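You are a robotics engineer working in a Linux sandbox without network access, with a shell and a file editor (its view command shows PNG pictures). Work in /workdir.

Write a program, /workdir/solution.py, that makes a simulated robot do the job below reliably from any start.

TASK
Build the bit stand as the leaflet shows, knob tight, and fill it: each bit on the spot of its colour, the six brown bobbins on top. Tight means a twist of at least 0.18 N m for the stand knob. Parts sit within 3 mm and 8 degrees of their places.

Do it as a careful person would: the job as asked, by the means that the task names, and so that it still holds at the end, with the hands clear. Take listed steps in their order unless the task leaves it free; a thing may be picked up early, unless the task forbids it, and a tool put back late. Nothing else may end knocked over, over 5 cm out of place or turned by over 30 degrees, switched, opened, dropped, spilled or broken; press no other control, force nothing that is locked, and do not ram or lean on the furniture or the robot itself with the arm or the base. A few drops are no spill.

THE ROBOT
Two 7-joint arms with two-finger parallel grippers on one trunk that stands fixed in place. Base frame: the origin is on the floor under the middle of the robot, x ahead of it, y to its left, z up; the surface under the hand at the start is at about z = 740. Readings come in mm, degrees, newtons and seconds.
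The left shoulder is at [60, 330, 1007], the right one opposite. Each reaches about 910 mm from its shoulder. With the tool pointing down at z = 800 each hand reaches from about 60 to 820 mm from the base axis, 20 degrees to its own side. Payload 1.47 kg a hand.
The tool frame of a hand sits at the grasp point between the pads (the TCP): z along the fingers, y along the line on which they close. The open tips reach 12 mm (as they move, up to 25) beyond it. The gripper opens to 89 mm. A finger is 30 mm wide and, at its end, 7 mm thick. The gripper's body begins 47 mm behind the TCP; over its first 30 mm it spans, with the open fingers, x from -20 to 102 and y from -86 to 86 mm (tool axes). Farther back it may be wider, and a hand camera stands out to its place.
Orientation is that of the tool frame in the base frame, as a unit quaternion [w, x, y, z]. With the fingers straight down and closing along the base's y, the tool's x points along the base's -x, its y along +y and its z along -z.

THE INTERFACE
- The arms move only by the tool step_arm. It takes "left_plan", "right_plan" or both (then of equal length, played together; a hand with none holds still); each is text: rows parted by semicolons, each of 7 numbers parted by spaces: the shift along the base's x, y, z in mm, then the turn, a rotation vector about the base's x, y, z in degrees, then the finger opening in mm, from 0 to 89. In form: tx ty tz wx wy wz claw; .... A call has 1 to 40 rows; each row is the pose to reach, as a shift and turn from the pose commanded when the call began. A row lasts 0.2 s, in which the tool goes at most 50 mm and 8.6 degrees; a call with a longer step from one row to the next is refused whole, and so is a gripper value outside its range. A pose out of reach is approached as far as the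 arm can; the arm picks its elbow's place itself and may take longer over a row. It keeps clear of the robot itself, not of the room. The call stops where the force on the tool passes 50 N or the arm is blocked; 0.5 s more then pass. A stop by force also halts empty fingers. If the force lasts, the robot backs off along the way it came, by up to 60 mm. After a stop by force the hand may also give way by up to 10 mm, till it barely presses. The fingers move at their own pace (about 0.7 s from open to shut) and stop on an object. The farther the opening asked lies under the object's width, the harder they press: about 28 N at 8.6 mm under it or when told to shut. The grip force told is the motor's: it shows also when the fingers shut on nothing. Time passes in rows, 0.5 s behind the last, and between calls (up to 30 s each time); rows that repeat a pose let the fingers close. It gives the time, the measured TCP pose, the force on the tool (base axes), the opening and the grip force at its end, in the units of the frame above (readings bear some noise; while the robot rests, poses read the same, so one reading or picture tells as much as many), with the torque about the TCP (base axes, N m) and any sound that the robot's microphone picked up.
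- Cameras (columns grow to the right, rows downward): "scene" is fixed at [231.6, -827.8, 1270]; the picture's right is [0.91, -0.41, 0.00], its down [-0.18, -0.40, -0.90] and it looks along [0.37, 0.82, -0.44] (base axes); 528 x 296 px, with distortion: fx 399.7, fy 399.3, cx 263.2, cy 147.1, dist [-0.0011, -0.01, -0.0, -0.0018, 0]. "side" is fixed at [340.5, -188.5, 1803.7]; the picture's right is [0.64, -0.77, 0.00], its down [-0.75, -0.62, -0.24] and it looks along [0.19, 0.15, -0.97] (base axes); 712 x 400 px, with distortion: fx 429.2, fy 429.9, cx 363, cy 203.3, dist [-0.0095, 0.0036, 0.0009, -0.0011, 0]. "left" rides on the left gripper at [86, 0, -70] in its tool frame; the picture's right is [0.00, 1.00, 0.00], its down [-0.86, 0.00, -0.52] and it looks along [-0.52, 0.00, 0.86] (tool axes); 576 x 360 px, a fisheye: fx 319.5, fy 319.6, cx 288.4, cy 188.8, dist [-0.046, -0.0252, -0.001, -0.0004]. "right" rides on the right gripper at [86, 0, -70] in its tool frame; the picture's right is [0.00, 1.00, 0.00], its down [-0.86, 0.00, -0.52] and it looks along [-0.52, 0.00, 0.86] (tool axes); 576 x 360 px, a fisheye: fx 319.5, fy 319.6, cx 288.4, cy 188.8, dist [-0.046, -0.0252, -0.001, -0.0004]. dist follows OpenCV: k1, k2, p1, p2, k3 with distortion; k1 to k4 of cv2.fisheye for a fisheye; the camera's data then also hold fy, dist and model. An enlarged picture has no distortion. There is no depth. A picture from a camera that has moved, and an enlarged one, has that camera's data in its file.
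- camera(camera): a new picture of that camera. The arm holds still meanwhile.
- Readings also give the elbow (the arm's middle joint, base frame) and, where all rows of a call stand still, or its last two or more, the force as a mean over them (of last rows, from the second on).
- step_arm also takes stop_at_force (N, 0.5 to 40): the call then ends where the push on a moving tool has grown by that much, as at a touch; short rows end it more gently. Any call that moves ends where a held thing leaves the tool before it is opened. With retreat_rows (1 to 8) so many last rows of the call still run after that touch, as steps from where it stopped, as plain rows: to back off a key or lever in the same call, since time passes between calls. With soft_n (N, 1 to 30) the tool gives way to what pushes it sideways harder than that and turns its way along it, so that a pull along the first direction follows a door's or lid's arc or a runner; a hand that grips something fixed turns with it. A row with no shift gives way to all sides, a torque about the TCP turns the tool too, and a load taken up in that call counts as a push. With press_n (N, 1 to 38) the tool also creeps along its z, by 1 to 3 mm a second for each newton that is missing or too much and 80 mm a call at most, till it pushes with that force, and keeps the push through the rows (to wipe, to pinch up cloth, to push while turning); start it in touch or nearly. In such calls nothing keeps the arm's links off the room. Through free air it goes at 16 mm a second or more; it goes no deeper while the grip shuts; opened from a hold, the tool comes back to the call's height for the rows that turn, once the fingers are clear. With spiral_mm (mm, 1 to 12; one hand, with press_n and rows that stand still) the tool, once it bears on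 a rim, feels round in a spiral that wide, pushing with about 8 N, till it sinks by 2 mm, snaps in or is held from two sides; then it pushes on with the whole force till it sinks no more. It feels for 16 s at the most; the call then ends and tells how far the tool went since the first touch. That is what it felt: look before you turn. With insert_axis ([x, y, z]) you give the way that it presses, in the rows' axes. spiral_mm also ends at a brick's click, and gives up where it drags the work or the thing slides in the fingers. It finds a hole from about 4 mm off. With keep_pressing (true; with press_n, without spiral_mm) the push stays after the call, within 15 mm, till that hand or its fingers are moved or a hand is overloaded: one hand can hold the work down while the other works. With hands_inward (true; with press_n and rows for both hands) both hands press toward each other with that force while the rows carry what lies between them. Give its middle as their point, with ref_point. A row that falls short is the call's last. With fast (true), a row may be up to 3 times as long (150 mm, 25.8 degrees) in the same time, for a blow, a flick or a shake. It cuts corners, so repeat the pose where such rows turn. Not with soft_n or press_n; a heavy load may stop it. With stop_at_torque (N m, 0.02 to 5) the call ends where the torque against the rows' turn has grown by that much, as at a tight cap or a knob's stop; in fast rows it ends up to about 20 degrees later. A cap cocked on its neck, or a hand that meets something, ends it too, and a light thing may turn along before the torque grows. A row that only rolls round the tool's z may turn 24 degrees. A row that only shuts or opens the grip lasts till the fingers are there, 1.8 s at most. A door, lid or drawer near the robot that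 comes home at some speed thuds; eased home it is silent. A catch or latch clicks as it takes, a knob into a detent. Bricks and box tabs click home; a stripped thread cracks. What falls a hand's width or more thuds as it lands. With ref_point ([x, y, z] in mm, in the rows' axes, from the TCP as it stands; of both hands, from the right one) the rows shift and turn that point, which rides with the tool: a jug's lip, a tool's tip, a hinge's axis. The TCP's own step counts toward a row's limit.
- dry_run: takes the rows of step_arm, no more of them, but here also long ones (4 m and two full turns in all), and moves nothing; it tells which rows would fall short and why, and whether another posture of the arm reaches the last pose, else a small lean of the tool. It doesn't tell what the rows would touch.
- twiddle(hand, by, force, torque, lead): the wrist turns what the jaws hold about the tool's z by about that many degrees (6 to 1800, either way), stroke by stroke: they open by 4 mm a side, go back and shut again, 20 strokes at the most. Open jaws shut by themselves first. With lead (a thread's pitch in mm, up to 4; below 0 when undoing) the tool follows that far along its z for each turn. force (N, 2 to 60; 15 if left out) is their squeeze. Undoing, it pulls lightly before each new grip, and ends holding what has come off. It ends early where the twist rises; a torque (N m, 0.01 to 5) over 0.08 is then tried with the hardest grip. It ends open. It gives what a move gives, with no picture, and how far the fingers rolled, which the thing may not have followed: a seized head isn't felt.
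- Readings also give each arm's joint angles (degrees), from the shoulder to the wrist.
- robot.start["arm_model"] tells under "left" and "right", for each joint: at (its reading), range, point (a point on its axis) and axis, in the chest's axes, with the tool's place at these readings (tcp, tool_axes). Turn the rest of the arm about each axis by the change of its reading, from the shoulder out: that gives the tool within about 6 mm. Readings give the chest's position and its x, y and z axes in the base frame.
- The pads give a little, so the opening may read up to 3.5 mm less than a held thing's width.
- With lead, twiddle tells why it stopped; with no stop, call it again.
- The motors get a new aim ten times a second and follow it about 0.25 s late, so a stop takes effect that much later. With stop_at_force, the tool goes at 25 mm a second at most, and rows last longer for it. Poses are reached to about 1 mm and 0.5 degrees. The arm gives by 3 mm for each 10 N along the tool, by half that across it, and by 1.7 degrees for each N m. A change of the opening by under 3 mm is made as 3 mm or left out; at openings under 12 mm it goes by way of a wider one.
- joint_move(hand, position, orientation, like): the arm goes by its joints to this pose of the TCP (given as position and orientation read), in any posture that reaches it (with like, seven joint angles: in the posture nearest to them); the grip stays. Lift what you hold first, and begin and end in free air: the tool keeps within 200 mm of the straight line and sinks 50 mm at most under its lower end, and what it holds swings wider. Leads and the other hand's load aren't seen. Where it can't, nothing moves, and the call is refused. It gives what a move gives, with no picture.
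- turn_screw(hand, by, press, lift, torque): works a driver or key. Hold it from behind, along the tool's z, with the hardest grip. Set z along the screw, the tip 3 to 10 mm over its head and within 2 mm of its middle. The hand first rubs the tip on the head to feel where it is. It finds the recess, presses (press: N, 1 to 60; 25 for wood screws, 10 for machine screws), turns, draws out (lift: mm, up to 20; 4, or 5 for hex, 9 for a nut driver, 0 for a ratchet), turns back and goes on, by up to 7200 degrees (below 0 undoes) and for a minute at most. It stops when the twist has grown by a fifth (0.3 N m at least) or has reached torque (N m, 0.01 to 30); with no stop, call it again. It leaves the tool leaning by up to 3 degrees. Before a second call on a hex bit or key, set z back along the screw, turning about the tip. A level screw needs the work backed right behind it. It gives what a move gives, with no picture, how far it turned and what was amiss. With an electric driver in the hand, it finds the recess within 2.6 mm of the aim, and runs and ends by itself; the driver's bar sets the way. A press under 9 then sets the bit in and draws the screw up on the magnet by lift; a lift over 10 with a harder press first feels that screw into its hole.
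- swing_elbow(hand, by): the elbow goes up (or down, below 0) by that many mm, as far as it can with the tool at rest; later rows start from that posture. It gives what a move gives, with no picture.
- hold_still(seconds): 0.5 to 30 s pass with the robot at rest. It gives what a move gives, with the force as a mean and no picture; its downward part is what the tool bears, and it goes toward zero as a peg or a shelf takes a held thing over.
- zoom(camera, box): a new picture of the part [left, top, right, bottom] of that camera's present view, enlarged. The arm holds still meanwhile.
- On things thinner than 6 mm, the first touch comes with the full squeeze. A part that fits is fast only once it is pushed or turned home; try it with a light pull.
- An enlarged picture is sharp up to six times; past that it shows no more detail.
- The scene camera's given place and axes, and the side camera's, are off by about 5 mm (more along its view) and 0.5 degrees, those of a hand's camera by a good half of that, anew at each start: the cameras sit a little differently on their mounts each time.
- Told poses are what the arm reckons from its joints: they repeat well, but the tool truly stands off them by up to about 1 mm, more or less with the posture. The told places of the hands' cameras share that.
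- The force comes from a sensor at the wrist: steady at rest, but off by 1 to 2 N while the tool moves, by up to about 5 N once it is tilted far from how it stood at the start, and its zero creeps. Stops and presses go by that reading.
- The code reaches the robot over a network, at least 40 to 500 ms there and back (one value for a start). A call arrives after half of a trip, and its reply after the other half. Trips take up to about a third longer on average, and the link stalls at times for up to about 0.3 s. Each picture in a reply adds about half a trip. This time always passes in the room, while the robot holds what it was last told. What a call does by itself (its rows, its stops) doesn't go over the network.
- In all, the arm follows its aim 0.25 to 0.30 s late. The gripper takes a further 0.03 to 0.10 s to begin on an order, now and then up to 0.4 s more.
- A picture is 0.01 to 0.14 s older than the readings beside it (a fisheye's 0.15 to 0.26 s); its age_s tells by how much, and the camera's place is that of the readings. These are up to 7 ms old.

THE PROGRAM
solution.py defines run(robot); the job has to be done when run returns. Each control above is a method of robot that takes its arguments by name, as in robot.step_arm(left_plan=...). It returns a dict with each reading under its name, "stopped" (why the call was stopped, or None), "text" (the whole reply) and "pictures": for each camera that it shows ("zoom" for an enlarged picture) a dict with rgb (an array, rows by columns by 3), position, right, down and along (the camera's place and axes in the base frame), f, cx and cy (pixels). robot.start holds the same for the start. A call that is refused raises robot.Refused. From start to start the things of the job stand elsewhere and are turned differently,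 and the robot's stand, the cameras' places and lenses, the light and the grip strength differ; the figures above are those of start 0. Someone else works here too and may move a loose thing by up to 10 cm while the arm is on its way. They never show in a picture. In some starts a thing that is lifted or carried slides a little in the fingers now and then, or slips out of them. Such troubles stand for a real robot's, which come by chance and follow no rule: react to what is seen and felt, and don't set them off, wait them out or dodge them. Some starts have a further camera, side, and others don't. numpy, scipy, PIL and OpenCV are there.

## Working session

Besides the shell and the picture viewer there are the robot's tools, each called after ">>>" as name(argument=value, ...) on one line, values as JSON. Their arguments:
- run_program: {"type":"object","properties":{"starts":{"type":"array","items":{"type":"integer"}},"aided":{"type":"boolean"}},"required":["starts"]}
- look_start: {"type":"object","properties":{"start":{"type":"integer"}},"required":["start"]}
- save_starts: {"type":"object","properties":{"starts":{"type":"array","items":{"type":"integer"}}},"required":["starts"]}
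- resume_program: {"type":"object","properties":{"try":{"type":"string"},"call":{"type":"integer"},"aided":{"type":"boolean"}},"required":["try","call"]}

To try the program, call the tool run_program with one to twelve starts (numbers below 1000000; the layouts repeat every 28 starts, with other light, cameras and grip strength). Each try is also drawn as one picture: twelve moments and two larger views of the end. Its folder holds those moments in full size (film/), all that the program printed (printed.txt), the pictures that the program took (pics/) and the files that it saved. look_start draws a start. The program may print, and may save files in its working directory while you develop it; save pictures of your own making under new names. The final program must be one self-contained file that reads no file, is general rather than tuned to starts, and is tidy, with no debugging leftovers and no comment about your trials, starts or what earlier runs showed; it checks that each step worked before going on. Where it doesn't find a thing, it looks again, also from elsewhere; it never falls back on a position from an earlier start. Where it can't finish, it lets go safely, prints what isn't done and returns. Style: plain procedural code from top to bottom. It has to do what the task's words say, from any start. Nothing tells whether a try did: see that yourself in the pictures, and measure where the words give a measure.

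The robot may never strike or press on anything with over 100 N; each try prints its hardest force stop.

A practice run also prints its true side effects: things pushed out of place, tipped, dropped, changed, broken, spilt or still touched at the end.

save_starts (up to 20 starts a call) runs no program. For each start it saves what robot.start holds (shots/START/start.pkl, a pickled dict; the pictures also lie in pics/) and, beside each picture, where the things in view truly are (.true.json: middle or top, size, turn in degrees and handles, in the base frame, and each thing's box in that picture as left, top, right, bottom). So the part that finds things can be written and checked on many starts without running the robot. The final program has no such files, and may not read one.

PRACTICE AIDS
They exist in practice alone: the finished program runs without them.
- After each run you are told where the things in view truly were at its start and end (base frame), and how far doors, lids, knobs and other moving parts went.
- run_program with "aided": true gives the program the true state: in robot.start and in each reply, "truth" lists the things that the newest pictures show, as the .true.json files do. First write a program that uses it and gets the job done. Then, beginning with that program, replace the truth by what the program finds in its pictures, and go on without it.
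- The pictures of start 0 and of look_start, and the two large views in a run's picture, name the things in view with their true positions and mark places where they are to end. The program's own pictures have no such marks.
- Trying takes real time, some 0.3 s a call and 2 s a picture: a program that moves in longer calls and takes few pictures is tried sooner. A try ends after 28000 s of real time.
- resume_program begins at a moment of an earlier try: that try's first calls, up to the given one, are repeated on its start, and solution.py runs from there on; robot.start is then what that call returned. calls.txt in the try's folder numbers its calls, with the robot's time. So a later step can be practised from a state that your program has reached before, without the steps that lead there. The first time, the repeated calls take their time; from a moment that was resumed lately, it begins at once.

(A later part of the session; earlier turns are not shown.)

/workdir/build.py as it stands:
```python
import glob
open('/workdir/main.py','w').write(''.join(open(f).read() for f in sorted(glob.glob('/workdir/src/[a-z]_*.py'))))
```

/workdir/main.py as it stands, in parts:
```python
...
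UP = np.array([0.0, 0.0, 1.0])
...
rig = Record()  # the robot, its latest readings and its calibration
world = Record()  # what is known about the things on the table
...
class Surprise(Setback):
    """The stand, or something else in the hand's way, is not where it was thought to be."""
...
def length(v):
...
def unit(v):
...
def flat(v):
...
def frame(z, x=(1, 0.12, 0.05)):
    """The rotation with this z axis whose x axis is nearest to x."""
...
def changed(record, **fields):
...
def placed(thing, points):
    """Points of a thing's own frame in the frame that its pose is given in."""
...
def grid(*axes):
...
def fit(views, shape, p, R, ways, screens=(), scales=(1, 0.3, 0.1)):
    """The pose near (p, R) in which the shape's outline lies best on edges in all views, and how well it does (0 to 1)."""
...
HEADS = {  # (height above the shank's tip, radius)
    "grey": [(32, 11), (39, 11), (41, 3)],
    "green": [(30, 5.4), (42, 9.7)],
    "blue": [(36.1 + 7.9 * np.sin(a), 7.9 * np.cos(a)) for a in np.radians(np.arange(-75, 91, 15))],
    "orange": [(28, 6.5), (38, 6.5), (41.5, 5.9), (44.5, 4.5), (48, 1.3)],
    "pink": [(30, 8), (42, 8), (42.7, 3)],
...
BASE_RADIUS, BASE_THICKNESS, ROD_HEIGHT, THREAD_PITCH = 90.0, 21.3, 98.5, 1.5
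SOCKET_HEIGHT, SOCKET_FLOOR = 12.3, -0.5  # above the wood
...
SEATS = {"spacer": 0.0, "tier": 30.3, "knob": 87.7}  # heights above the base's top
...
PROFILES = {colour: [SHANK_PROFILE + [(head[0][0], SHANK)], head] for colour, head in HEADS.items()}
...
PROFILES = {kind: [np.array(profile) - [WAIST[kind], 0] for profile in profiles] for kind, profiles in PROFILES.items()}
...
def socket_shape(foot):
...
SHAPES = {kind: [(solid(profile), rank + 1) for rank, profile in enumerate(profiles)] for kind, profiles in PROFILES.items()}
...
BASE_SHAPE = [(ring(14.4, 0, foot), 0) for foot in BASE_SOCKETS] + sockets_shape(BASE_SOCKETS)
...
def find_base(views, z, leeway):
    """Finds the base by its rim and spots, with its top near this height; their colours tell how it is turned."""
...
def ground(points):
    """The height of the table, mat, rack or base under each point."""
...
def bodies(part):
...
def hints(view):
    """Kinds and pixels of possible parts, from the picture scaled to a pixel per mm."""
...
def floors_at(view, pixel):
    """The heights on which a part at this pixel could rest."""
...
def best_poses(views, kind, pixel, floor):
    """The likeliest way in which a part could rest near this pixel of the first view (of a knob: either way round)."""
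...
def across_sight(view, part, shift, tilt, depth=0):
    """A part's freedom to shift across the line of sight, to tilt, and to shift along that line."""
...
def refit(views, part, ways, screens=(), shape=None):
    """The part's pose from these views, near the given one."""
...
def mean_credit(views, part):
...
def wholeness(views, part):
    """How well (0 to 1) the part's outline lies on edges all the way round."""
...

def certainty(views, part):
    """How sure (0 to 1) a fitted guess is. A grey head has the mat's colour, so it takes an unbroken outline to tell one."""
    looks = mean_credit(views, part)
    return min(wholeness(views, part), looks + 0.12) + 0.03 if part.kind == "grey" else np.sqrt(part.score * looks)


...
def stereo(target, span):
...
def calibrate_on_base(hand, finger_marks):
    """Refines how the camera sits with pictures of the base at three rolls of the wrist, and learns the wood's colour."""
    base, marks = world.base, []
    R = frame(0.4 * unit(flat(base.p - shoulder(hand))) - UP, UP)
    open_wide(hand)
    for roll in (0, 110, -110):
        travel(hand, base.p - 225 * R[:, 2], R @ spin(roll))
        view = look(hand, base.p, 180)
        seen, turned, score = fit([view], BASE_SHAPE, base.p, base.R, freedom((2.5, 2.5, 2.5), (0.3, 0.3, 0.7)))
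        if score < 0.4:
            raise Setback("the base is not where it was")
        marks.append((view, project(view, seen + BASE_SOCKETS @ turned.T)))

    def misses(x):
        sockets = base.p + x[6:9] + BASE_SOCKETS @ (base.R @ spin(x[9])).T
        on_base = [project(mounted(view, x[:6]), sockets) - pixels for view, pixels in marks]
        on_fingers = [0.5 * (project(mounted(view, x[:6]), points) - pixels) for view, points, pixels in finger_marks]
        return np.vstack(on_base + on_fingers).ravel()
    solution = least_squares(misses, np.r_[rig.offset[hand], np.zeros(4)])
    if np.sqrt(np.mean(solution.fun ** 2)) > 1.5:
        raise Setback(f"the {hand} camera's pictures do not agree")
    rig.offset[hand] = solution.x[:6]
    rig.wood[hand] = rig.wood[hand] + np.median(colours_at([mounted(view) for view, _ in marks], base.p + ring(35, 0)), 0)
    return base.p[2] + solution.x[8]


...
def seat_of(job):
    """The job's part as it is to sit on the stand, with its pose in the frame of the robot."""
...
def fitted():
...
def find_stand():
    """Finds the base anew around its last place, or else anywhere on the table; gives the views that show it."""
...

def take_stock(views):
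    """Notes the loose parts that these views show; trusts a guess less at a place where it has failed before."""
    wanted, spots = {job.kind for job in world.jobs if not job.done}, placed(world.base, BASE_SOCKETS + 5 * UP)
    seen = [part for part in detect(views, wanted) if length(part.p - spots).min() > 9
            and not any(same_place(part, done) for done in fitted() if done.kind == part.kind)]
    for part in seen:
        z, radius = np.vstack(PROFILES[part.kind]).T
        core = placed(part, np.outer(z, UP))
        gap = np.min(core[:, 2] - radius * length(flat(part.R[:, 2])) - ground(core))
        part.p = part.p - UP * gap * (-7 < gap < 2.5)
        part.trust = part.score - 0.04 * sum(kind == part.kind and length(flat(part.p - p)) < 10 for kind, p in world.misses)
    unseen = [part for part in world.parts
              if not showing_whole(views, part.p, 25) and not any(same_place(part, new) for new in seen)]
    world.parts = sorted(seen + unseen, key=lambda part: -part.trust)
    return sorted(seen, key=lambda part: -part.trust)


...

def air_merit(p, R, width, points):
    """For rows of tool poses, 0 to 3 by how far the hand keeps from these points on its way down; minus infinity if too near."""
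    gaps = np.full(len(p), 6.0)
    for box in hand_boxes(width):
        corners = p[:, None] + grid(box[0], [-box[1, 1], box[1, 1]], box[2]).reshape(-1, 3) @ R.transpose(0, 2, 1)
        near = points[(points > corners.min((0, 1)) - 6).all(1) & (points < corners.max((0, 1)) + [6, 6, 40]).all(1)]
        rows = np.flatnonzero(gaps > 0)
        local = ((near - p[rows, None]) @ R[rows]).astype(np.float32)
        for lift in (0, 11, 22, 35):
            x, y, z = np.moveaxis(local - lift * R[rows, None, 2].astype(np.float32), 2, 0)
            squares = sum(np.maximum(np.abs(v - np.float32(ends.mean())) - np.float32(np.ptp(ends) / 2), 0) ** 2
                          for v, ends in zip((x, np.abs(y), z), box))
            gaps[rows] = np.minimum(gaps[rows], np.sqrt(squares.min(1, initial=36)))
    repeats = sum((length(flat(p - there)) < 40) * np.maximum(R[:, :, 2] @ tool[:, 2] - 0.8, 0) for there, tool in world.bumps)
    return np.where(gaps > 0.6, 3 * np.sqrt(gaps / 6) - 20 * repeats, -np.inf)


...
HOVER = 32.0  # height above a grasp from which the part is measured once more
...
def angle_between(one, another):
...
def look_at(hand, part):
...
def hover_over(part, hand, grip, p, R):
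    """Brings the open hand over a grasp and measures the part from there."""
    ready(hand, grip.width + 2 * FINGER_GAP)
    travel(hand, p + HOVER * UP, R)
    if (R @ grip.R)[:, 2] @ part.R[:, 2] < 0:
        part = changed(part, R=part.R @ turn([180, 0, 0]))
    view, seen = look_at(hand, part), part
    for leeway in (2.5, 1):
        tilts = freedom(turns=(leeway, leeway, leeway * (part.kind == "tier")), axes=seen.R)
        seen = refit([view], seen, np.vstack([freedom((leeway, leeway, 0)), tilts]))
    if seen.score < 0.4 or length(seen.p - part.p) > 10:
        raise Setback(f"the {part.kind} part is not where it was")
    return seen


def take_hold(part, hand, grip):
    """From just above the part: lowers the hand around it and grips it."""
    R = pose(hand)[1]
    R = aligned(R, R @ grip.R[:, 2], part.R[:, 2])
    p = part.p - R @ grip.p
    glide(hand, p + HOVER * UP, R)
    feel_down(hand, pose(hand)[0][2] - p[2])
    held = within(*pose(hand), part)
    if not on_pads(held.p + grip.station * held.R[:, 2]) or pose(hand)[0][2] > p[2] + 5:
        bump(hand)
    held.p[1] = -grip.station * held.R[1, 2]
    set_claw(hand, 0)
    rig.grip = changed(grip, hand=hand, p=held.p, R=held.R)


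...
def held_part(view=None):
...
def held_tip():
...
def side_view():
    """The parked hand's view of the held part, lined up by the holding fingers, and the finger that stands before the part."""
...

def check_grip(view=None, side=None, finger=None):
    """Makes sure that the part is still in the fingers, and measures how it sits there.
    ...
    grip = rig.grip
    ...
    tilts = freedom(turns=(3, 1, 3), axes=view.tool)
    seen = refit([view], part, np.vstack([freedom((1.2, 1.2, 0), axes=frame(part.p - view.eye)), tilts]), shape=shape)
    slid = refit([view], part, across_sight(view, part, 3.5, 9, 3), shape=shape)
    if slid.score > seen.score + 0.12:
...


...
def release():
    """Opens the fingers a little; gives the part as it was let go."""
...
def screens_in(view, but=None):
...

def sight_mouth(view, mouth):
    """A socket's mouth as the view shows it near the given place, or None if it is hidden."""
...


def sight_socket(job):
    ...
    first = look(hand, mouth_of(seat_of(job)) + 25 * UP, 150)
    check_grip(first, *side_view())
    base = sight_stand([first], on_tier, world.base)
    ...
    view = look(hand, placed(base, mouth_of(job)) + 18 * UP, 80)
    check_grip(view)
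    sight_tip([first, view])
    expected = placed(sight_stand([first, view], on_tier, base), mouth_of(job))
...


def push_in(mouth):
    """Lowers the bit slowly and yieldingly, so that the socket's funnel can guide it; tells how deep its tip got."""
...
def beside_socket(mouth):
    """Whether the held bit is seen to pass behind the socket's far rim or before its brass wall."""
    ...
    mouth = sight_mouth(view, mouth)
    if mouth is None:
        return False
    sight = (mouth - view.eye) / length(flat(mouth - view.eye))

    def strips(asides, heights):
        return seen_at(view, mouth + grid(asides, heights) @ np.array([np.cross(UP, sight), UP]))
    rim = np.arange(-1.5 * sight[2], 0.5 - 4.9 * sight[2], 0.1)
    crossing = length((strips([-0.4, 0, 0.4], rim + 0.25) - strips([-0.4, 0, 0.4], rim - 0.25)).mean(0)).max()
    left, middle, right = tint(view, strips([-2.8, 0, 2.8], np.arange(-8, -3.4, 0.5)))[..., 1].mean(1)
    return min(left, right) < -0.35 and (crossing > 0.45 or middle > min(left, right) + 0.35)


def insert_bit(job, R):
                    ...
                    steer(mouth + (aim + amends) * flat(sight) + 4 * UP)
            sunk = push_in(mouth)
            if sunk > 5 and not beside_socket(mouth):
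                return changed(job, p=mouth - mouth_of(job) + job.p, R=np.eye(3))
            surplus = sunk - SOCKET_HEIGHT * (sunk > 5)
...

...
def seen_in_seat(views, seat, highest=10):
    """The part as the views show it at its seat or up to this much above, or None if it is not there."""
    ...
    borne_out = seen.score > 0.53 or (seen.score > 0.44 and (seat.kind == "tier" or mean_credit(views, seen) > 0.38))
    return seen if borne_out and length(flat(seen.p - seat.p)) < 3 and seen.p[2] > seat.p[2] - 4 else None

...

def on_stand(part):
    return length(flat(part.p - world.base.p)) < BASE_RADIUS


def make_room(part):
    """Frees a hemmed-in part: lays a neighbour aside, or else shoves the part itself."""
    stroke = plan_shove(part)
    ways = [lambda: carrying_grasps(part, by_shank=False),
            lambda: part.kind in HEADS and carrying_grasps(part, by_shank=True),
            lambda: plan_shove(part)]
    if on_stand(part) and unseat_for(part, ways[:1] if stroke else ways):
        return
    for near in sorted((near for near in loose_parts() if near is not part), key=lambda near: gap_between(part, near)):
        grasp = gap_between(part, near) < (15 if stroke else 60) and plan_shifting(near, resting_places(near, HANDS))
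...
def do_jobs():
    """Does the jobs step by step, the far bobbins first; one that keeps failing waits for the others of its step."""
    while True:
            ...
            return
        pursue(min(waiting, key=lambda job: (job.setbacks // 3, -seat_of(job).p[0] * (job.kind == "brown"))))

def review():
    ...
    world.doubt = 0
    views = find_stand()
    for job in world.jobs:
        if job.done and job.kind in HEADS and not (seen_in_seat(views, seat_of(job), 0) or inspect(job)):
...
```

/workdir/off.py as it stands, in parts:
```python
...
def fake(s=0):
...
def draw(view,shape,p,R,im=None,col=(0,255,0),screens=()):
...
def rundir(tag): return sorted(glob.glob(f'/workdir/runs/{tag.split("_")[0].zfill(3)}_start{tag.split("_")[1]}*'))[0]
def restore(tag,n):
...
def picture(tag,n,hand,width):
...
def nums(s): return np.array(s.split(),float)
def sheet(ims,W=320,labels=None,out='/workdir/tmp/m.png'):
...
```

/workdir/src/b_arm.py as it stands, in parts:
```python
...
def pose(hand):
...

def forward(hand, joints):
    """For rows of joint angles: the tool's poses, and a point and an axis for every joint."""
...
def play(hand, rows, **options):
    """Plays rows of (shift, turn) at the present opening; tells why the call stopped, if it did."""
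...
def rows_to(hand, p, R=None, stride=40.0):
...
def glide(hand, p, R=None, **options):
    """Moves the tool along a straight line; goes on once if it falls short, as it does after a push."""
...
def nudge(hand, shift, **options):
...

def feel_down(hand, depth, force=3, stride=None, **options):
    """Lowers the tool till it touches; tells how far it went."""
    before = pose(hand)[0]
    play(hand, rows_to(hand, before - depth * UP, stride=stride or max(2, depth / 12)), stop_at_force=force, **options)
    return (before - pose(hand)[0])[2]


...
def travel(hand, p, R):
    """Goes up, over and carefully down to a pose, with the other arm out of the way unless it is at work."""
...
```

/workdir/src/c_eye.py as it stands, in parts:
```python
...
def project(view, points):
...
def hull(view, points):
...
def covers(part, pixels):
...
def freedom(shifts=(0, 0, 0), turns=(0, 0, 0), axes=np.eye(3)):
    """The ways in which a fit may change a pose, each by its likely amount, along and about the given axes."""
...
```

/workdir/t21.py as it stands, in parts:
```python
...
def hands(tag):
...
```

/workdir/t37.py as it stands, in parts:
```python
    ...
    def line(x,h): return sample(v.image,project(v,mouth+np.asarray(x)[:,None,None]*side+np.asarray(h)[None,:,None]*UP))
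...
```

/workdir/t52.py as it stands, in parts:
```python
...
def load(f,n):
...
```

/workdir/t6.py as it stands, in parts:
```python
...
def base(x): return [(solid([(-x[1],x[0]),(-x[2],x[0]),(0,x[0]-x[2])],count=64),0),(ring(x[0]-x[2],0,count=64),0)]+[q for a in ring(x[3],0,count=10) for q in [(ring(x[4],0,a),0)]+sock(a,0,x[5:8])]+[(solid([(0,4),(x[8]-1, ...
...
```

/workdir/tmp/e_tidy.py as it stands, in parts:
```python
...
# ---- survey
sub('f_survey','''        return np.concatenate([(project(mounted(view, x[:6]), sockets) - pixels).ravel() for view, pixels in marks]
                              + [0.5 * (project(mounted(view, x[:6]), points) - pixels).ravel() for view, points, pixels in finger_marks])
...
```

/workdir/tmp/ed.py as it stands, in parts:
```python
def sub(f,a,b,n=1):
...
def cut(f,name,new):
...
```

View /workdir/tmp/m.png

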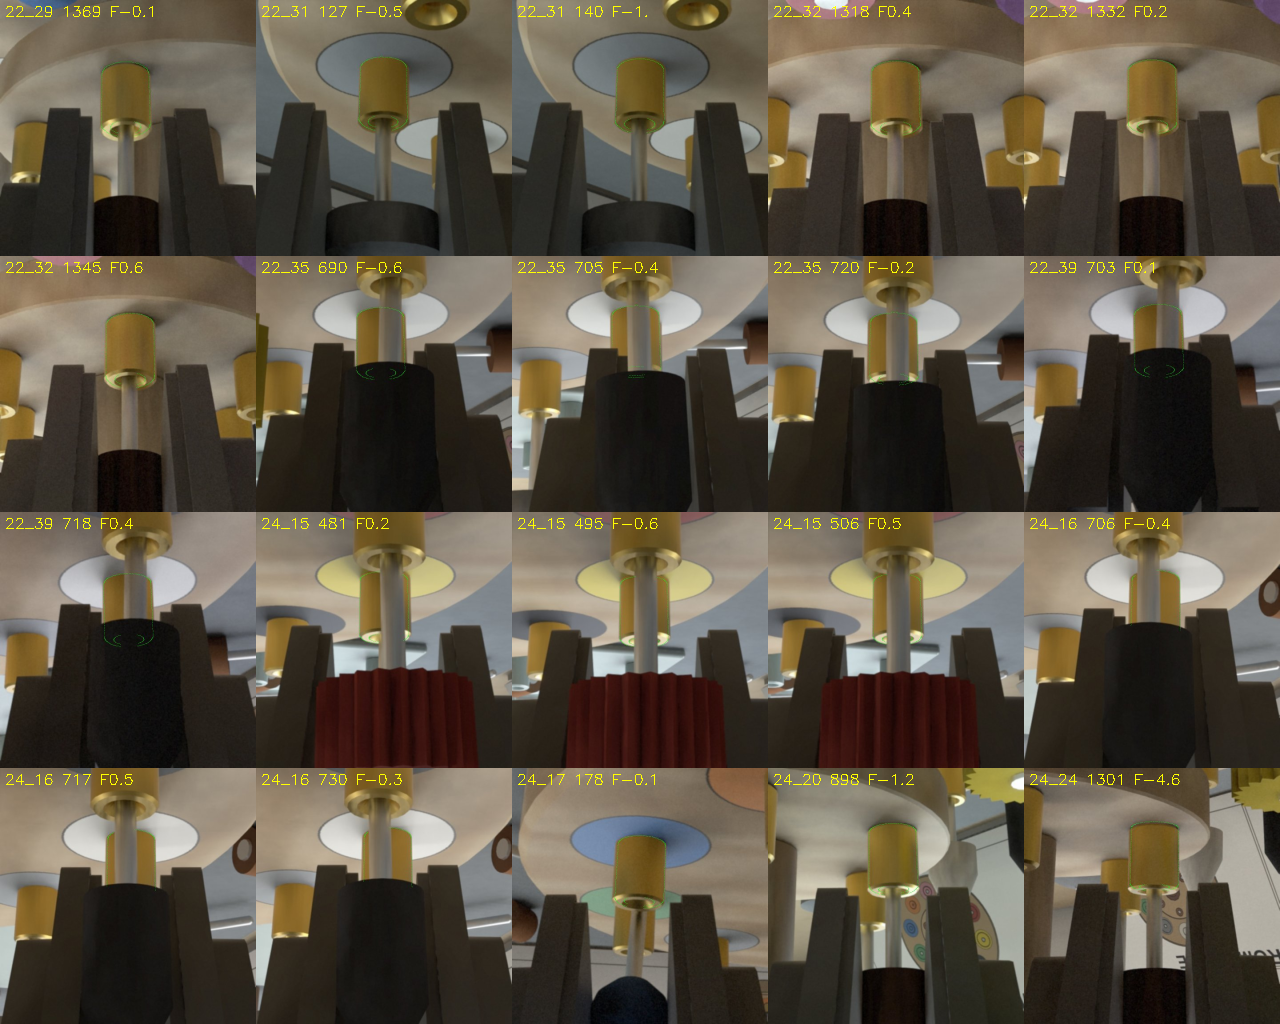

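```bash
cd /workdir; cp -r src tmp/src_before_25; cat tmp/ed.py; grep -n "fit calibrate" runs/024_start25/log.txt | head -24 | cut -c1-160; grep -h "fit calibrate_on_base" runs/024_start*/log.txt | sed 's/.*d\[\(.*\)\] t.*s\(.*\)/\1 \2/' | awk '{d=sqrt($1*$1+$2*$2); printf "%.1f/%s ", d,$4}'
```

```text
def sub(f,a,b,n=1):
    s=open(f'/workdir/src/{f}.py').read(); assert s.count(a)>=1,(f,a[:60]); assert n==0 or s.count(a)==n,(f,a[:60],s.count(a)); open(f'/workdir/src/{f}.py','w').write(s.replace(a,b))
def cut(f,name,new):
    "replace a top-level def"
    import re
    s=open(f'/workdir/src/{f}.py').read(); m=re.search(r'^def '+name+r'\(.*?(?=^\S|\Z)',s,re.S|re.M); assert m,name
    body=m[0]; tail=body[len(body.rstrip('\n')):]
    open(f'/workdir/src/{f}.py','w').write(s[:m.start()]+((new.strip('\n')+tail) if new else '')+s[m.end():])
4:      fit calibrate_on_fingers n[7] d[ 1.62 -2.84 -4.29] t[0. 0. 0.] s0.63
5:      fit calibrate_on_fingers n[7] d[ 0.21 -0.04  0.08] t[ 0.42  1.03 -0.14] s0.65
7:      fit calibrate_on_fingers n[10] d[-0.38  0.16 -0.43] t[-0.46 -0.73  0.16] s0.68
11:      fit calibrate_on_fingers n[17] d[ 0.17 -2.   -4.18] t[0. 0. 0.] s0.67
12:      fit calibrate_on_fingers n[17] d[0.12 0.03 0.04] t[-0.2   0.7  -0.05] s0.67
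14:      fit calibrate_on_fingers n[20] d[-0.18  0.12 -0.17] t[-0.43 -0.25  0.15] s0.67
30:      fit calibrate_on_base n[51] d[-0.62  0.76 -1.19] t[-0.46 -0.08  0.  ] s0.83
32:      fit calibrate_on_base n[54] d[-2.81 -3.95 -1.83] t[-0.97  0.08 -0.25] s0.81
34:      fit calibrate_on_base n[57] d[-5.49  1.79 -1.99] t[0.33 0.7  0.37] s0.80
38:      fit calibrate_on_base n[61] d[-0.71 -2.8  -0.76] t[-0.49 -0.93  0.12] s0.82
40:      fit calibrate_on_base n[64] d[-4.57  6.04 -0.57] t[-0.49  0.22 -0.13] s0.26
44:      fit calibrate_on_fingers n[70] d[-0.11  0.01 -0.65] t[0. 0. 0.] s0.68
45:      fit calibrate_on_fingers n[70] d[ 0.   -0.   -0.01] t[0.01 0.02 0.07] s0.68
47:      fit calibrate_on_fingers n[73] d[-0.23  0.16 -0.18] t[-0.51 -0.66  0.13] s0.67
51:      fit calibrate_on_fingers n[80] d[-0.16 -0.06 -0.18] t[0. 0. 0.] s0.64
52:      fit calibrate_on_fingers n[80] d[ 0.05  0.05 -0.07] t[-0.28  0.42  0.06] s0.66
54:      fit calibrate_on_fingers n[83] d[-0.07  0.1   0.02] t[-0.23  0.1   0.03] s0.68
70:      fit calibrate_on_base n[114] d[-0.6   0.03  0.22] t[ 0.  -0.4  0. ] s0.82
72:      fit calibrate_on_base n[117] d[-1.34 -3.91 -0.6 ] t[-0.65 -0.02 -0.23] s0.81
74:      fit calibrate_on_base n[120] d[-4.2  -0.25 -1.12] t[0.13 0.68 0.19] s0.81
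78:      fit calibrate_on_base n[124] d[ 0.42 -4.11  1.17] t[-0.33 -0.85  0.24] s0.82
80:      fit calibrate_on_base n[127] d[-4.36  5.31  0.07] t[-0.25  0.14 -0.11] s0.27
84:      fit calibrate_on_fingers n[133] d[-0.06 -0.02 -0.09] t[0. 0. 0.] s0.68
85:      fit calibrate_on_fingers n[133] d[-0.03  0.01 -0.03] t[-0.06 -0.24  0.01] s0.69
0.4/0.82 1.5/0.81 2.0/0.80 3.1/0.79 5.2/0.76 3.6/0.78 0.3/0.81 0.9/0.80 1.0/0.78 2.6/0.81 2.7/0.76 2.8/0.79 0.4/0.81 0.7/0.81 0.8/0.79 1.9/0.83 5.2/0.80 3.6/0.81 0.5/0.81 1.6/0.80 1.6/0.79 2.1/0.80 3.9/0.78 4.1/0.79 0.4/0.83 2.5/0.81 2.6/0.80 2.5/0.82 4.6/0.79 2.6/0.81 4.5/0.82 4.0/0.80 5.6/0.80 0.4/0.79 6.8/0.76 6.5/0.78 0.7/0.80 1.0/0.80 1.5/0.78 0.5/0.83 3.1/0.79 2.8/0.80 0.8/0.81 2.0/0.80 2.5/0.79 2.9/0.83 4.0/0.80 1.9/0.82 0.8/0.83 6.7/0.81 7.8/0.81 4.2/0.82 7.9/0.80 3.2/0.80 5.2/0.83 4.5/0.81 8.3/0.81 0.6/0.82 6.0/0.79 6.0/0.78 1.0/0.83 4.0/0.82 5.6/0.81 1.4/0.82 6.2/0.79 4.6/0.81 1.0/0.83 4.8/0.81 5.8/0.80 2.9/0.82 7.6/0.26 0.6/0.82 4.1/0.81 4.2/0.81 4.1/0.82 6.9/0.27 0.6/0.83 6.2/0.82 6.1/0.81 4.5/0.82 7.0/0.28 0.3/0.83 6.5/0.82 6.2/0.80 5.7/0.82 7.1/0.28 4.7/0.83 3.0/0.81 6.7/0.80 0.4/0.82 9.0/0.79 8.9/0.78 
```

```bash
cd /workdir/tmp; cat > e25a.py <<'E'
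from ed import *
# calibration: wide first
sub('f_survey','''        seen, turned, score = fit([view], BASE_SHAPE, base.p, base.R, freedom((2.5, 2.5, 2.5), (0.3, 0.3, 0.7)))
''','''        seen = fit([view], BASE_SHAPE, base.p, base.R, freedom((6, 6, 2)))[0]
        seen, turned, score = fit([view], BASE_SHAPE, seen, base.R, freedom((2, 2, 2), (0.3, 0.3, 0.7)))
''')
# green
cut('e_scene','certainty','''
def on_stand(part):
    return length(flat(part.p - world.base.p)) < BASE_RADIUS


def certainty(views, part):
    """How sure (0 to 1) a fitted guess is. A grey head has the mat's colour, so it takes an unbroken outline to tell one.
    The green bit's shank slopes and so looks dull; but off the stand nothing else has the colour of its head."""
    looks = mean_credit(views, part)
    if part.kind == "grey":
        return min(wholeness(views, part), looks + 0.12) + 0.03
    return np.sqrt(part.score * looks) + 0.1 * (part.kind == "green" and not on_stand(part))
''')
cut('i_job','on_stand','')
# in-plane approach
sub('g_plan','''def air_merit(''','''def way_up(R):
    """The way up in the plane of the pads, along which an open hand comes to a part and leaves."""
    return unit(UP - R[..., 1] * R[..., 2:, 1])


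def air_merit(''')
sub('g_plan','''    gaps = np.full(len(p), 6.0)
''','''    gaps, upward = np.full(len(p), 6.0), np.einsum("nij,ni->nj", R, way_up(R)) if width else R[:, 2]
''')
sub('g_plan','''(points > corners.min((0, 1)) - 6).all(1) & (points < corners.max((0, 1)) + [6, 6, 40]).all(1)''',
 '''(points > corners.min((0, 1)) - [20, 20, 6]).all(1) & (points < corners.max((0, 1)) + [20, 20, 40]).all(1)''')
sub('g_plan','lift * R[rows, None, 2].astype','lift * upward[rows, None].astype')
sub('b_arm','''def feel_down(hand, depth, force=3, stride=None, **options):
    """Lowers the tool till it touches; tells how far it went."""
    before = pose(hand)[0]
    play(hand, rows_to(hand, before - depth * UP, stride=stride or max(2, depth / 12)), stop_at_force=force, **options)
    return (before - pose(hand)[0])[2]
''','''def feel_down(hand, depth, force=3, stride=None, up=UP, **options):
    """Lowers the tool till it touches; tells how far it went."""
    before = pose(hand)[0]
    play(hand, rows_to(hand, before - depth * up, stride=stride or max(2, depth / 12)), stop_at_force=force, **options)
    return (before - pose(hand)[0]) @ up
''')
sub('b_arm','''def forward(hand''','''def load(hand):
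    return -rig.readings[hand + "_ft_force"][2]


def forward(hand''')
sub('h_act','travel(hand, p + HOVER * UP, R)','travel(hand, p + HOVER * way_up(R), R)')
sub('h_act','''    glide(hand, p + HOVER * UP, R)
    feel_down(hand, pose(hand)[0][2] - p[2])
''','''    glide(hand, p + HOVER * way_up(R), R)
    feel_down(hand, (pose(hand)[0] - p) @ way_up(R), up=way_up(R))
''')
cut('h_act','pick','''
def comes_away(hand, idle):
    """Lifts the held part a little. If the stand hangs on it, by the load over the idle one, sets that down again."""
    nudge(hand, 8 * UP)
    free = load(hand) < idle + 1.5
    if not free:
        feel_down(hand, 12, force=9, stride=1)
    return free


def pick(part, hand, grip):
    idle = load(hand)
    take_hold(part, hand, grip)
    if on_stand(part) and not comes_away(hand, idle):
        release()
        raise Surprise(f"the {part.kind} part is stuck in the stand")
    nudge(hand, 50 * way_up(pose(hand)[1]))
    check_grip()
''')
# sockets behind nearer bits
cut('h_act','sight_mouth','''
def bits_before(view, point):
    """The bodies of the fitted bits that are nearer to the camera than this point."""
    nearer = [part for part in fitted() if part.kind in HEADS and length(flat(part.p - view.eye)) < length(flat(point - view.eye))]
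    return [body for part in nearer for body in bodies(part)]


def sight_mouth(view, mouth):
    """A socket's mouth as the view shows it near the given place, or None if it is hidden."""
    ways = freedom((0.7, 0.7, 0), axes=frame(mouth - view.eye))
    screens = bodies(held_part(view)) + bits_before(view, mouth)
    mouth, _, score = fit([view], socket_shape(-SOCKET_HEIGHT * UP), mouth, np.eye(3), ways, screens, (1, 0.3))
    return mouth if score > 0.45 else None
''')
sub('h_act','''    if mouth is None:
        return False
    sight =''','''    if mouth is None:
        return False
    middle = project(view, mouth + grid([-2.5, 0, 2.5], [-8, -4, 0, 3]).reshape(-1, 2) @ np.array([view.axes[0], UP]))
    if any(covers(hull(view, body), middle).any() for body in bits_before(view, mouth)):
        return False
    sight =''')
sub('h_act','''    left, middle, right = tint''','''    left, centre, right = tint''')
sub('h_act','''or middle > min(left''','''or centre > min(left''')
sub('h_act','''    check_grip(view)
    sight_tip''','''    check_grip(view, screens=bits_before(view, held_tip()))
    sight_tip''')
sub('h_act','''    check_grip(first, *side_view())''','''    check_grip(first, *side_view())''')
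sub('h_act','def check_grip(view=None, side=None, finger=None):','def check_grip(view=None, side=None, finger=None, screens=()):')
sub('h_act','axes=frame(part.p - view.eye)), tilts]), shape=shape)','axes=frame(part.p - view.eye)), tilts]), screens, shape)')
sub('h_act','across_sight(view, part, 3.5, 9, 3), shape=shape)','across_sight(view, part, 3.5, 9, 3), screens, shape)')
sub('h_act','''            sunk = push_in(mouth)
            if sunk > 5 and not beside_socket(mouth):
''','''            idle = load(hand)
            sunk = push_in(mouth)
            if (sunk > 5 and not beside_socket(mouth)) or not comes_away(hand, idle):
''')
sub('i_job','''"""Does the jobs step by step, the far bobbins first;''','''"""Does the jobs step by step, within a step the far places first;''')
sub('i_job','''-seat_of(job).p[0] * (job.kind == "brown"))))''','''-seat_of(job).p[0])))''')
# inspect relative to the base
cut('h_act','inspect','''
def lined_up(view):
    """The view, shifted so that it shows the base just where that is known to be."""
    seen, _, score = fit([view], BASE_SHAPE, world.base.p, world.base.R, freedom((1.5, 1.5, 0)), screens_in(view))
    return changed(view, eye=view.eye + (world.base.p - seen) * (score > 0.45))


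def inspect(job):
    """Looks from above whether the job's part is at or above its seat."""
    seat = seat_of(job)
    highest = ROD_HEIGHT - SEATS[job.kind] if job.kind in SEATS else SOCKET_HEIGHT
    return seen_in_seat([lined_up(view) for view in stereo(seat.p, 170)], seat, highest)
''')
sub('h_act','seen.p[2] > seat.p[2] - 4','seen.p[2] > seat.p[2] - 6')
sub('i_job','    views = find_stand()\n','    views = [lined_up(view) for view in find_stand()]\n')
E
python e25a.py; cd ..; python build.py; cat t21.py | head -20; grep -n "=== review" -A40 runs/024_start23/log.txt | grep "seat\|find_base" | head -30 | cut -c1-120
```

```text
from off import *
import sys,os
from multiprocessing import Pool
def hands(tag):
    "hand and width of every zoom call"
    out={}; h='left'; w={'l':89,'r':89}; last='l'
    for l in open(rundir(tag)+'/log.txt'):
        m=re.match(r'\s+#(\d+) \w+ ([lr])\S* .* w([\d.]+) g',l)
        if m: last=m[2]; w[last]=float(m[3]); out[int(m[1])]=({'l':'left','r':'right'}[last],w[last])
    return out
def work(tag):
    fake(int(tag.split('_')[1])); H=hands(tag); res=[]
    ns=[int(f[:4]) for f in sorted(os.listdir(rundir(tag)+'/dbg')) if 'peer' in f and int(f[:4])>20]
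    for n in ns[:70]:
        restore(tag,n); h,w=H[max(k for k in H if k<n)]
        v=picture(tag,n,h,w)
        for p in detect([v],set(TINTS)):
            shape=SHAPES[p.kind]; X,N=outline(v,shape,p.p,p.R)
            if len(X)<20: continue
            pr=edge_profiles(v,X,N,2); c=pr[:,pr.shape[1]//2-1:pr.shape[1]//2+2].max(1)
1374-      fit find_base n[1250, 1253] d[0.35 0.75 0.  ] t[ 0.   0.  -0.9] s0.46
1375-      fit find_base n[1250, 1253] d[ 0.03 -0.09  0.  ] t[ 0.    0.   -0.05] s0.61
1377-      seat grey (array([-0.37, -0.76, -3.57]), 0.52)
1378-      seat green None
1381-      seat green None
1382-      seat blue None
1385-      seat blue None
1386-      seat orange None
1389-      seat orange None
1390-      seat pink None
1393-      seat pink None
1394-      seat purple None
1397-      seat purple None
1398-      seat red None
1401-      seat red None
1402-      seat yellow None
1405-      seat yellow None
1406-      seat black None
1409-      seat black None
1410-      seat white (array([-0.72, -0.91, -0.02]), 0.5)
```

```bash
cd /workdir; cat > t60.py <<'E'
from off import *
from t21 import hands
import os
def pic(tag,n):
    H=hands(tag); return picture(tag,n,*H[max(k for k in H if k<n)])
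for s in range(14,26):
    tag=f'24_{s}'; L=open(rundir(tag)+'/log.txt').read()
    m=re.search(r'=== review call (\d+)',L)
    if not m: continue
    n0=int(m[1]); fake(s); restore(tag,n0)
    ns=[int(f[:4]) for f in sorted(os.listdir(rundir(tag)+'/dbg')) if 'peer' in f and int(f[:4])>n0][:2]
    if s not in(14,16):
        for j in world.jobs: j.done=True
    vs=[pic(tag,n) for n in ns]; find_base(vs,world.base.p[2],0)
    for V in (vs,[lined_up(v) for v in vs]):
        r=[(seen_in_seat(V,seat_of(j),0),seat_of(j)) for j in world.jobs if j.done and j.kind in HEADS]
        print(tag,' '.join('None' if a is None else f'{(a.p-b.p)[2]:.1f}/{a.score*100:.0f}' for a,b in r))
E
python t60.py
```

```text
24_14 -0.4/67 0.0/59 -0.2/71 0.3/66
24_14 -0.5/67 -0.1/60 -0.3/71 0.2/66
24_15 0.1/55 -1.3/63 -0.3/76 -0.3/66 0.6/81 -1.5/80 -2.0/80 -2.2/75 -1.2/84 0.3/64 0.1/76 0.1/72 -0.2/69 -0.2/77 0.3/81 0.4/77
24_15 0.9/54 -0.7/64 0.4/75 0.4/66 1.2/79 -0.8/79 -1.3/79 -1.6/73 -0.4/84 0.9/63 0.7/75 0.8/71 0.5/68 0.4/78 1.0/81 1.1/78
24_17 0.8/67 0.6/63 1.3/76 0.5/78 1.0/70 -0.5/69 -1.5/69 -0.2/75 -0.6/88 1.3/72 1.1/85 1.0/77 1.1/75 1.2/78 0.9/86 0.9/78
24_17 0.2/67 -0.1/62 0.7/75 -0.1/78 0.4/69 -1.2/69 -2.0/69 -0.8/75 -1.3/89 0.6/72 0.5/86 0.4/77 0.5/74 0.6/78 0.3/86 0.4/78
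24_18 0.7/70 0.0/61 0.4/81 0.4/82 1.0/74 -0.7/71 0.9/71 0.4/75 0.1/90 1.2/76 1.1/85 1.1/79 1.0/77 1.0/79 0.9/87 0.9/76
24_18 0.1/70 -0.6/61 -0.3/81 -0.3/82 0.4/75 -1.5/71 0.5/71 -0.2/76 -0.6/90 0.5/75 0.6/85 0.5/80 0.5/77 0.4/79 0.3/87 0.3/76
24_19 -0.0/71 -1.0/65 0.5/76 0.3/73 1.5/72 0.1/73 -1.5/67 1.0/70 -0.8/89 0.2/76 0.3/80 0.2/73 -0.0/76 -4.8/64 0.4/76 -0.1/76
24_19 -0.4/71 -1.4/65 0.0/75 -0.1/72 1.1/72 -0.4/73 -1.9/67 0.7/70 -1.2/89 -0.1/76 -0.0/80 -0.1/74 -0.4/75 -5.0/65 0.0/76 -0.4/76
24_20 -1.8/58 -1.1/58 -1.7/75 -1.8/78 -0.6/62 -2.4/68 -0.7/69 -1.6/78 -2.5/89 -0.9/73 -0.3/83 -0.9/80 -0.4/73 -0.4/77 -0.7/83 -1.1/74
24_20 -0.6/61 -0.1/60 -0.2/77 -0.3/78 1.0/63 -0.7/67 0.9/69 -0.1/79 -1.2/87 0.6/74 1.0/84 0.5/80 0.9/73 0.9/77 0.6/83 0.2/75
24_21 -0.4/63 -1.3/56 -0.3/74 -1.1/77 0.3/71 -1.2/69 -0.1/67 -0.9/78 -1.6/89 0.1/72 0.1/84 0.0/73 0.3/73 -0.2/79 -0.2/84 -0.3/73
24_21 -0.3/64 -1.0/57 0.0/74 -0.8/77 0.6/71 -1.0/68 0.2/67 -0.6/77 -1.2/89 0.5/72 0.5/83 0.2/73 0.6/74 0.1/79 0.1/84 -0.0/72
24_22 -0.8/67 -1.2/59 -1.1/80 -0.9/81 -0.3/74 1.9/69 -2.9/70 -1.5/78 -1.7/92 0.1/72 -0.3/85 -0.3/82 -0.3/77 -0.5/82 -0.4/88 -0.4/81
24_22 -0.3/67 -0.4/60 -0.4/79 -0.1/81 0.6/73 2.7/69 -2.0/70 -0.7/78 -0.9/91 0.8/71 0.5/84 0.4/83 0.5/77 0.2/81 0.3/88 0.3/80
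24_23 -3.6/52 -4.8/64 -5.4/78 -4.6/74 -4.2/75 -4.5/73 None -5.1/80 -5.7/92 0.0/50 -4.0/80 -3.4/70 -4.1/77 -3.7/75 -3.9/80 -3.6/75
24_23 -0.2/54 -0.4/61 -0.6/78 0.1/73 0.6/73 0.1/77 -2.5/83 -1.1/80 -1.5/92 0.8/69 0.2/78 0.7/71 0.2/75 0.6/76 0.3/80 0.5/76
24_24 0.8/67 -1.0/64 -0.3/82 0.4/77 1.9/67 0.2/73 -0.8/84 None -0.5/91 0.6/63 0.7/76 0.9/79 0.7/74 0.6/81 0.7/83 0.9/84
24_24 0.8/66 -0.6/65 -0.1/81 0.5/78 2.0/71 0.5/72 -0.7/83 None -0.4/92 0.9/65 0.7/75 0.9/78 0.9/75 0.8/81 0.8/84 0.9/84
24_25 0.2/67 -0.9/72 0.2/80 0.3/82 0.2/63 0.2/81 -1.4/79 0.4/73 -0.1/78 0.5/71 0.6/77 0.7/78 0.5/83 0.5/86 0.5/76 0.7/74
24_25 0.4/67 -0.7/72 0.4/80 0.5/83 0.3/63 0.3/81 -1.3/79 0.8/73 0.1/78 0.7/71 0.8/77 0.9/78 0.7/83 0.7/86 0.7/76 0.8/74
```

```bash
cd /workdir; cat > t61.py <<'E'
from off import *
from t21 import hands
import os
from multiprocessing import Pool
def work(s):
    tag=f'24_{s}'; fake(s); H=hands(tag); out=[]; cur=None; last=0
    for l in open(rundir(tag)+'/log.txt'):
        m=re.match(r'\s+plan_fitting \S+ <kind=(\w+) p=\[(.*?)\] R=\[(.*?)\]',l)
        if m: cur=Record(kind=m[1],p=nums(m[2]),R=frame(nums(m[3])))
        m=re.match(r'\s+fit hover_over n\[(\d+)\]',l)
        if m and int(m[1])!=last and cur and cur.kind!='tier':
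            n=last=int(m[1]); restore(tag,n); view=picture(tag,n,*H[max(k for k in H if k<n)]); seen=part=cur
            for leeway in (2.5,1):
                seen=refit([view],seen,np.vstack([freedom((leeway,leeway,0)),freedom(turns=(leeway,leeway,0),axes=seen.R)]))
            w=part
            for sh,dz,t in ((3,1.5,10),(1,.5,2)):
                w=refit([view],w,np.vstack([freedom((sh,sh,dz)),freedom(turns=(t,t,0),axes=w.R)]))
            im=draw(view,SHAPES[part.kind],seen.p,seen.R,col=(0,0,255)); draw(view,SHAPES[part.kind],w.p,w.R,im)
            out.append((tag,n,part.kind,seen.score,w.score,w.p-seen.p,angle_between(w.R[:,2],seen.R[:,2]),part.R[2,2],w.R[2,2],cv2.resize(im,(256,256),interpolation=cv2.INTER_AREA)))
    return out
if __name__=='__main__':
    with Pool(2) as P: R=sum(P.map(work,range(14,26)),[])
    R.sort(key=lambda r:r[3]-r[4]); print(len(R),np.percentile([r[4]-r[3] for r in R],[5,25,50,75,90,95]))
    for r in R[:30]: print(r[0],r[1],r[2],'%.2f %.2f'%r[3:5],r[5],'%.0f %.2f %.2f'%r[6:9])
    sheet([r[9] for r in R[:25]],256,[f'{r[0]} {r[1]} {r[3]:.2f} {r[4]:.2f}' for r in R[:25]])
E
python t61.py
```

```text
360 [-0.    0.    0.01  0.03  0.07  0.15]
24_23 1540 purple 0.23 0.76 [-0.67 10.27  3.15] 5 -1.00 -1.00
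24_17 770 spacer 0.42 0.77 [-2.75  0.38 -2.12] 4 1.00 1.00
24_17 776 spacer 0.49 0.77 [-4.82  0.48 -2.01] 1 1.00 1.00
24_21 925 brown 0.45 0.72 [-0.46  2.58 -2.26] 16 -0.31 -0.00
24_16 646 white 0.51 0.77 [-0.27 -0.82 -0.92] 9 -0.27 -0.00
24_17 764 spacer 0.57 0.81 [ 2.09 -4.15 -2.2 ] 1 1.00 1.00
24_23 1534 purple 0.40 0.64 [3.21 8.78 4.95] 5 -1.00 -1.00
24_24 390 pink 0.49 0.71 [1.   2.26 2.8 ] 14 -0.25 0.03
24_23 686 white 0.54 0.75 [ 0.08 -0.63 -0.39] 15 -0.39 -0.05
24_17 391 pink 0.48 0.68 [ 0.36  0.22 -1.48] 19 -0.45 -0.05
24_15 78 grey 0.39 0.59 [ 0.51  3.37 -2.38] 15 -0.24 0.01
24_17 291 pink 0.50 0.69 [ 0.97  0.73 -0.9 ] 18 -0.42 -0.05
24_17 447 pink 0.50 0.68 [-1.19 -0.84 -0.98] 10 -0.40 -0.01
24_17 341 pink 0.51 0.69 [ 0.7   0.52 -0.76] 14 -0.41 -0.06
24_15 91 grey 0.41 0.58 [ 0.39  3.46 -2.81] 10 -0.21 0.01
24_18 859 brown 0.60 0.77 [-0.28 -0.83 -1.9 ] 8 -0.30 -0.00
24_17 366 pink 0.46 0.62 [ 1.5   1.08 -3.51] 15 -0.44 -0.15
24_17 416 pink 0.46 0.61 [-1.46 -0.98 -1.14] 10 -0.42 -0.05
24_17 453 pink 0.49 0.63 [ 0.59  0.35 -2.27] 14 -0.19 0.08
24_21 415 red 0.52 0.65 [-0.93 -3.37 -3.23] 1 -0.00 -0.01
24_25 569 green 0.52 0.63 [-0.85 -0.19 -3.18] 3 0.17 0.18
24_17 422 pink 0.57 0.68 [-0.91 -0.77 -1.06] 5 -0.23 -0.01
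24_16 231 blue 0.59 0.69 [-0.33 -0.25 -2.52] 11 -0.09 0.14
24_17 316 pink 0.47 0.56 [ 1.57  1.16 -3.32] 10 -0.43 -0.22
24_21 439 red 0.70 0.79 [ 0.2  -0.22 -2.54] 1 -0.01 -0.01
24_24 284 blue 0.66 0.74 [ 0.13  0.2  -5.  ] 5 0.23 0.13
24_21 567 black 0.73 0.81 [-0.19 -0.14 -2.58] 3 -0.03 0.01
24_18 865 brown 0.68 0.76 [-0.16 -1.14 -1.8 ] 3 -0.14 -0.00
24_23 552 yellow 0.05 0.12 [0.77 9.85 0.26] 4 0.09 0.17
24_21 1163 brown 0.70 0.78 [ 0.25 -0.51 -2.04] 0 0.01 0.01
```

```bash
cd /workdir/tmp; cat > e25b.py <<'E'
from ed import *
sub('f_survey','''        z, radius = np.vstack(PROFILES[part.kind]).T
        core = placed(part, np.outer(z, UP))
        gap = np.min(core[:, 2] - radius * length(flat(part.R[:, 2])) - ground(core))
        part.p = part.p - UP * gap * (-7 < gap < 2.5)
''','''        settle(part)
''')
sub('f_survey','''def take_stock(''','''def settle(part):
    """Corrects the height of a part that is about on the ground."""
    z, radius = np.vstack(PROFILES[part.kind]).T
    core = placed(part, np.outer(z, UP))
    gap = np.min(core[:, 2] - radius * length(flat(part.R[:, 2])) - ground(core))
    part.p = part.p - UP * gap * (-7 < gap < 3)


def take_stock(''')
sub('h_act','''    view, seen = look_at(hand, part), part
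    for leeway in (2.5, 1):
        tilts = freedom(turns=(leeway, leeway, leeway * (part.kind == "tier")), axes=seen.R)
        seen = refit([view], seen, np.vstack([freedom((leeway, leeway, 0)), tilts]))
    if seen''','''    view = look_at(hand, part)

    def measured(guess, shifts, tilt):
        return refit([view], guess, np.vstack([freedom(shifts), tilting(guess, tilt)]))
    near, far = measured(part, (2.5, 2.5, 0), 2.5), measured(part, (3, 3, 1.5), 10)
    settle(far)
    seen = measured(far, (2, 2, 0), 2) if far.score > near.score + 0.08 else measured(near, (1, 1, 0), 1)
    if seen''')
cut('e_scene','across_sight','''
def tilting(part, angle):
    """A part's freedom to tilt; the tier's turn about its axis counts as well."""
    return freedom(turns=(angle, angle, angle * (part.kind == "tier")), axes=part.R)


def across_sight(view, part, shift, tilt, depth=0):
    """A part's freedom to shift across the line of sight, to tilt, and to shift along that line."""
    return np.vstack([freedom((shift, shift, depth), axes=frame(part.p - view.eye)), tilting(part, tilt)])
''')
E
python e25b.py; cd ..; python build.py; cat > t62.py <<'E'
from off import *
fake(24); restore('24_24',660)
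for ns in((660,663),(699,703),(707,710),(736,739)):
    vs=[picture('24_24',n,'right',89) for n in ns]
    for v in vs:
      for k,px in hints(v):
        if k!='spacer': continue
        for g in best_poses(vs,k,px,floors_at(v,px)[0]):
            print(ns,g.p,g.R[:,2],'%.2f'%g.score,end=' -> ')
            for sh,t in((1.5,6),(2.5,10),(3,14)):
                p=refit(vs,g,across_sight(vs[0],g,sh,t,4)); print(p.R[:,2],'%.2f'%certainty(vs,p),end=' | ')
            p=refit(vs,g,across_sight(vs[0],g,1.5,6,4)); p=refit(vs,p,across_sight(vs[0],g,1.5,6,4)); print('twice',p.R[:,2],'%.2f'%certainty(vs,p))
E
python t62.py
```

```text
(660, 663) [ 450.08 -266.17  754.5 ] [-1.  0.  0.] 0.44 -> [-0.95  0.07  0.29] 0.32 | [-0.95  0.07  0.3 ] 0.32 | [-0.9   0.13  0.41] 0.39 | twice [-0.9   0.14  0.41] 0.39
(660, 663) [ 457.19 -285.26  754.5 ] [ 0.09 -1.    0.  ] 0.28 -> [ 0.07 -0.99  0.09] 0.24 | [ 0.1  -0.99  0.04] 0.24 | [-0.04 -1.    0.  ] 0.22 | twice [ 0.09 -0.99  0.11] 0.26
(699, 703) [ 451.28 -264.75  754.5 ] [-0. -1.  0.] 0.40 -> [-0.01 -1.    0.09] 0.36 | [-0.15 -0.99 -0.06] 0.29 | [-0.18 -0.98 -0.08] 0.30 | twice [-0.01 -0.99  0.12] 0.36
(699, 703) [ 448.96 -266.78  754.5 ] [ 0.77 -0.64  0.  ] 0.34 -> [ 0.7  -0.66  0.25] 0.32 | [ 0.78 -0.6   0.17] 0.34 | [ 0.78 -0.6   0.17] 0.35 | twice [ 0.72 -0.64  0.26] 0.32
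(707, 710) [ 449.88 -265.91  754.5 ] [ 0.57 -0.82  0.  ] 0.39 -> [ 0.61 -0.79  0.1 ] 0.37 | [ 0.61 -0.78  0.13] 0.39 | [ 0.61 -0.78  0.13] 0.39 | twice [ 0.61 -0.78  0.12] 0.39
(736, 739) [ 452.37 -266.83  759.22] [ 0.42  0.   -0.91] 0.43 -> [ 0.39  0.   -0.92] 0.64 | [ 0.39  0.   -0.92] 0.64 | [ 0.39  0.   -0.92] 0.64 | twice [ 0.39  0.   -0.92] 0.64
(736, 739) [ 447.33 -269.06  754.5 ] [0. 0. 1.] 0.34 -> [-0.1   0.14  0.99] 0.43 | [-0.39 -0.    0.92] 0.64 | [-0.39 -0.    0.92] 0.64 | twice [-0.39 -0.    0.92] 0.64
```

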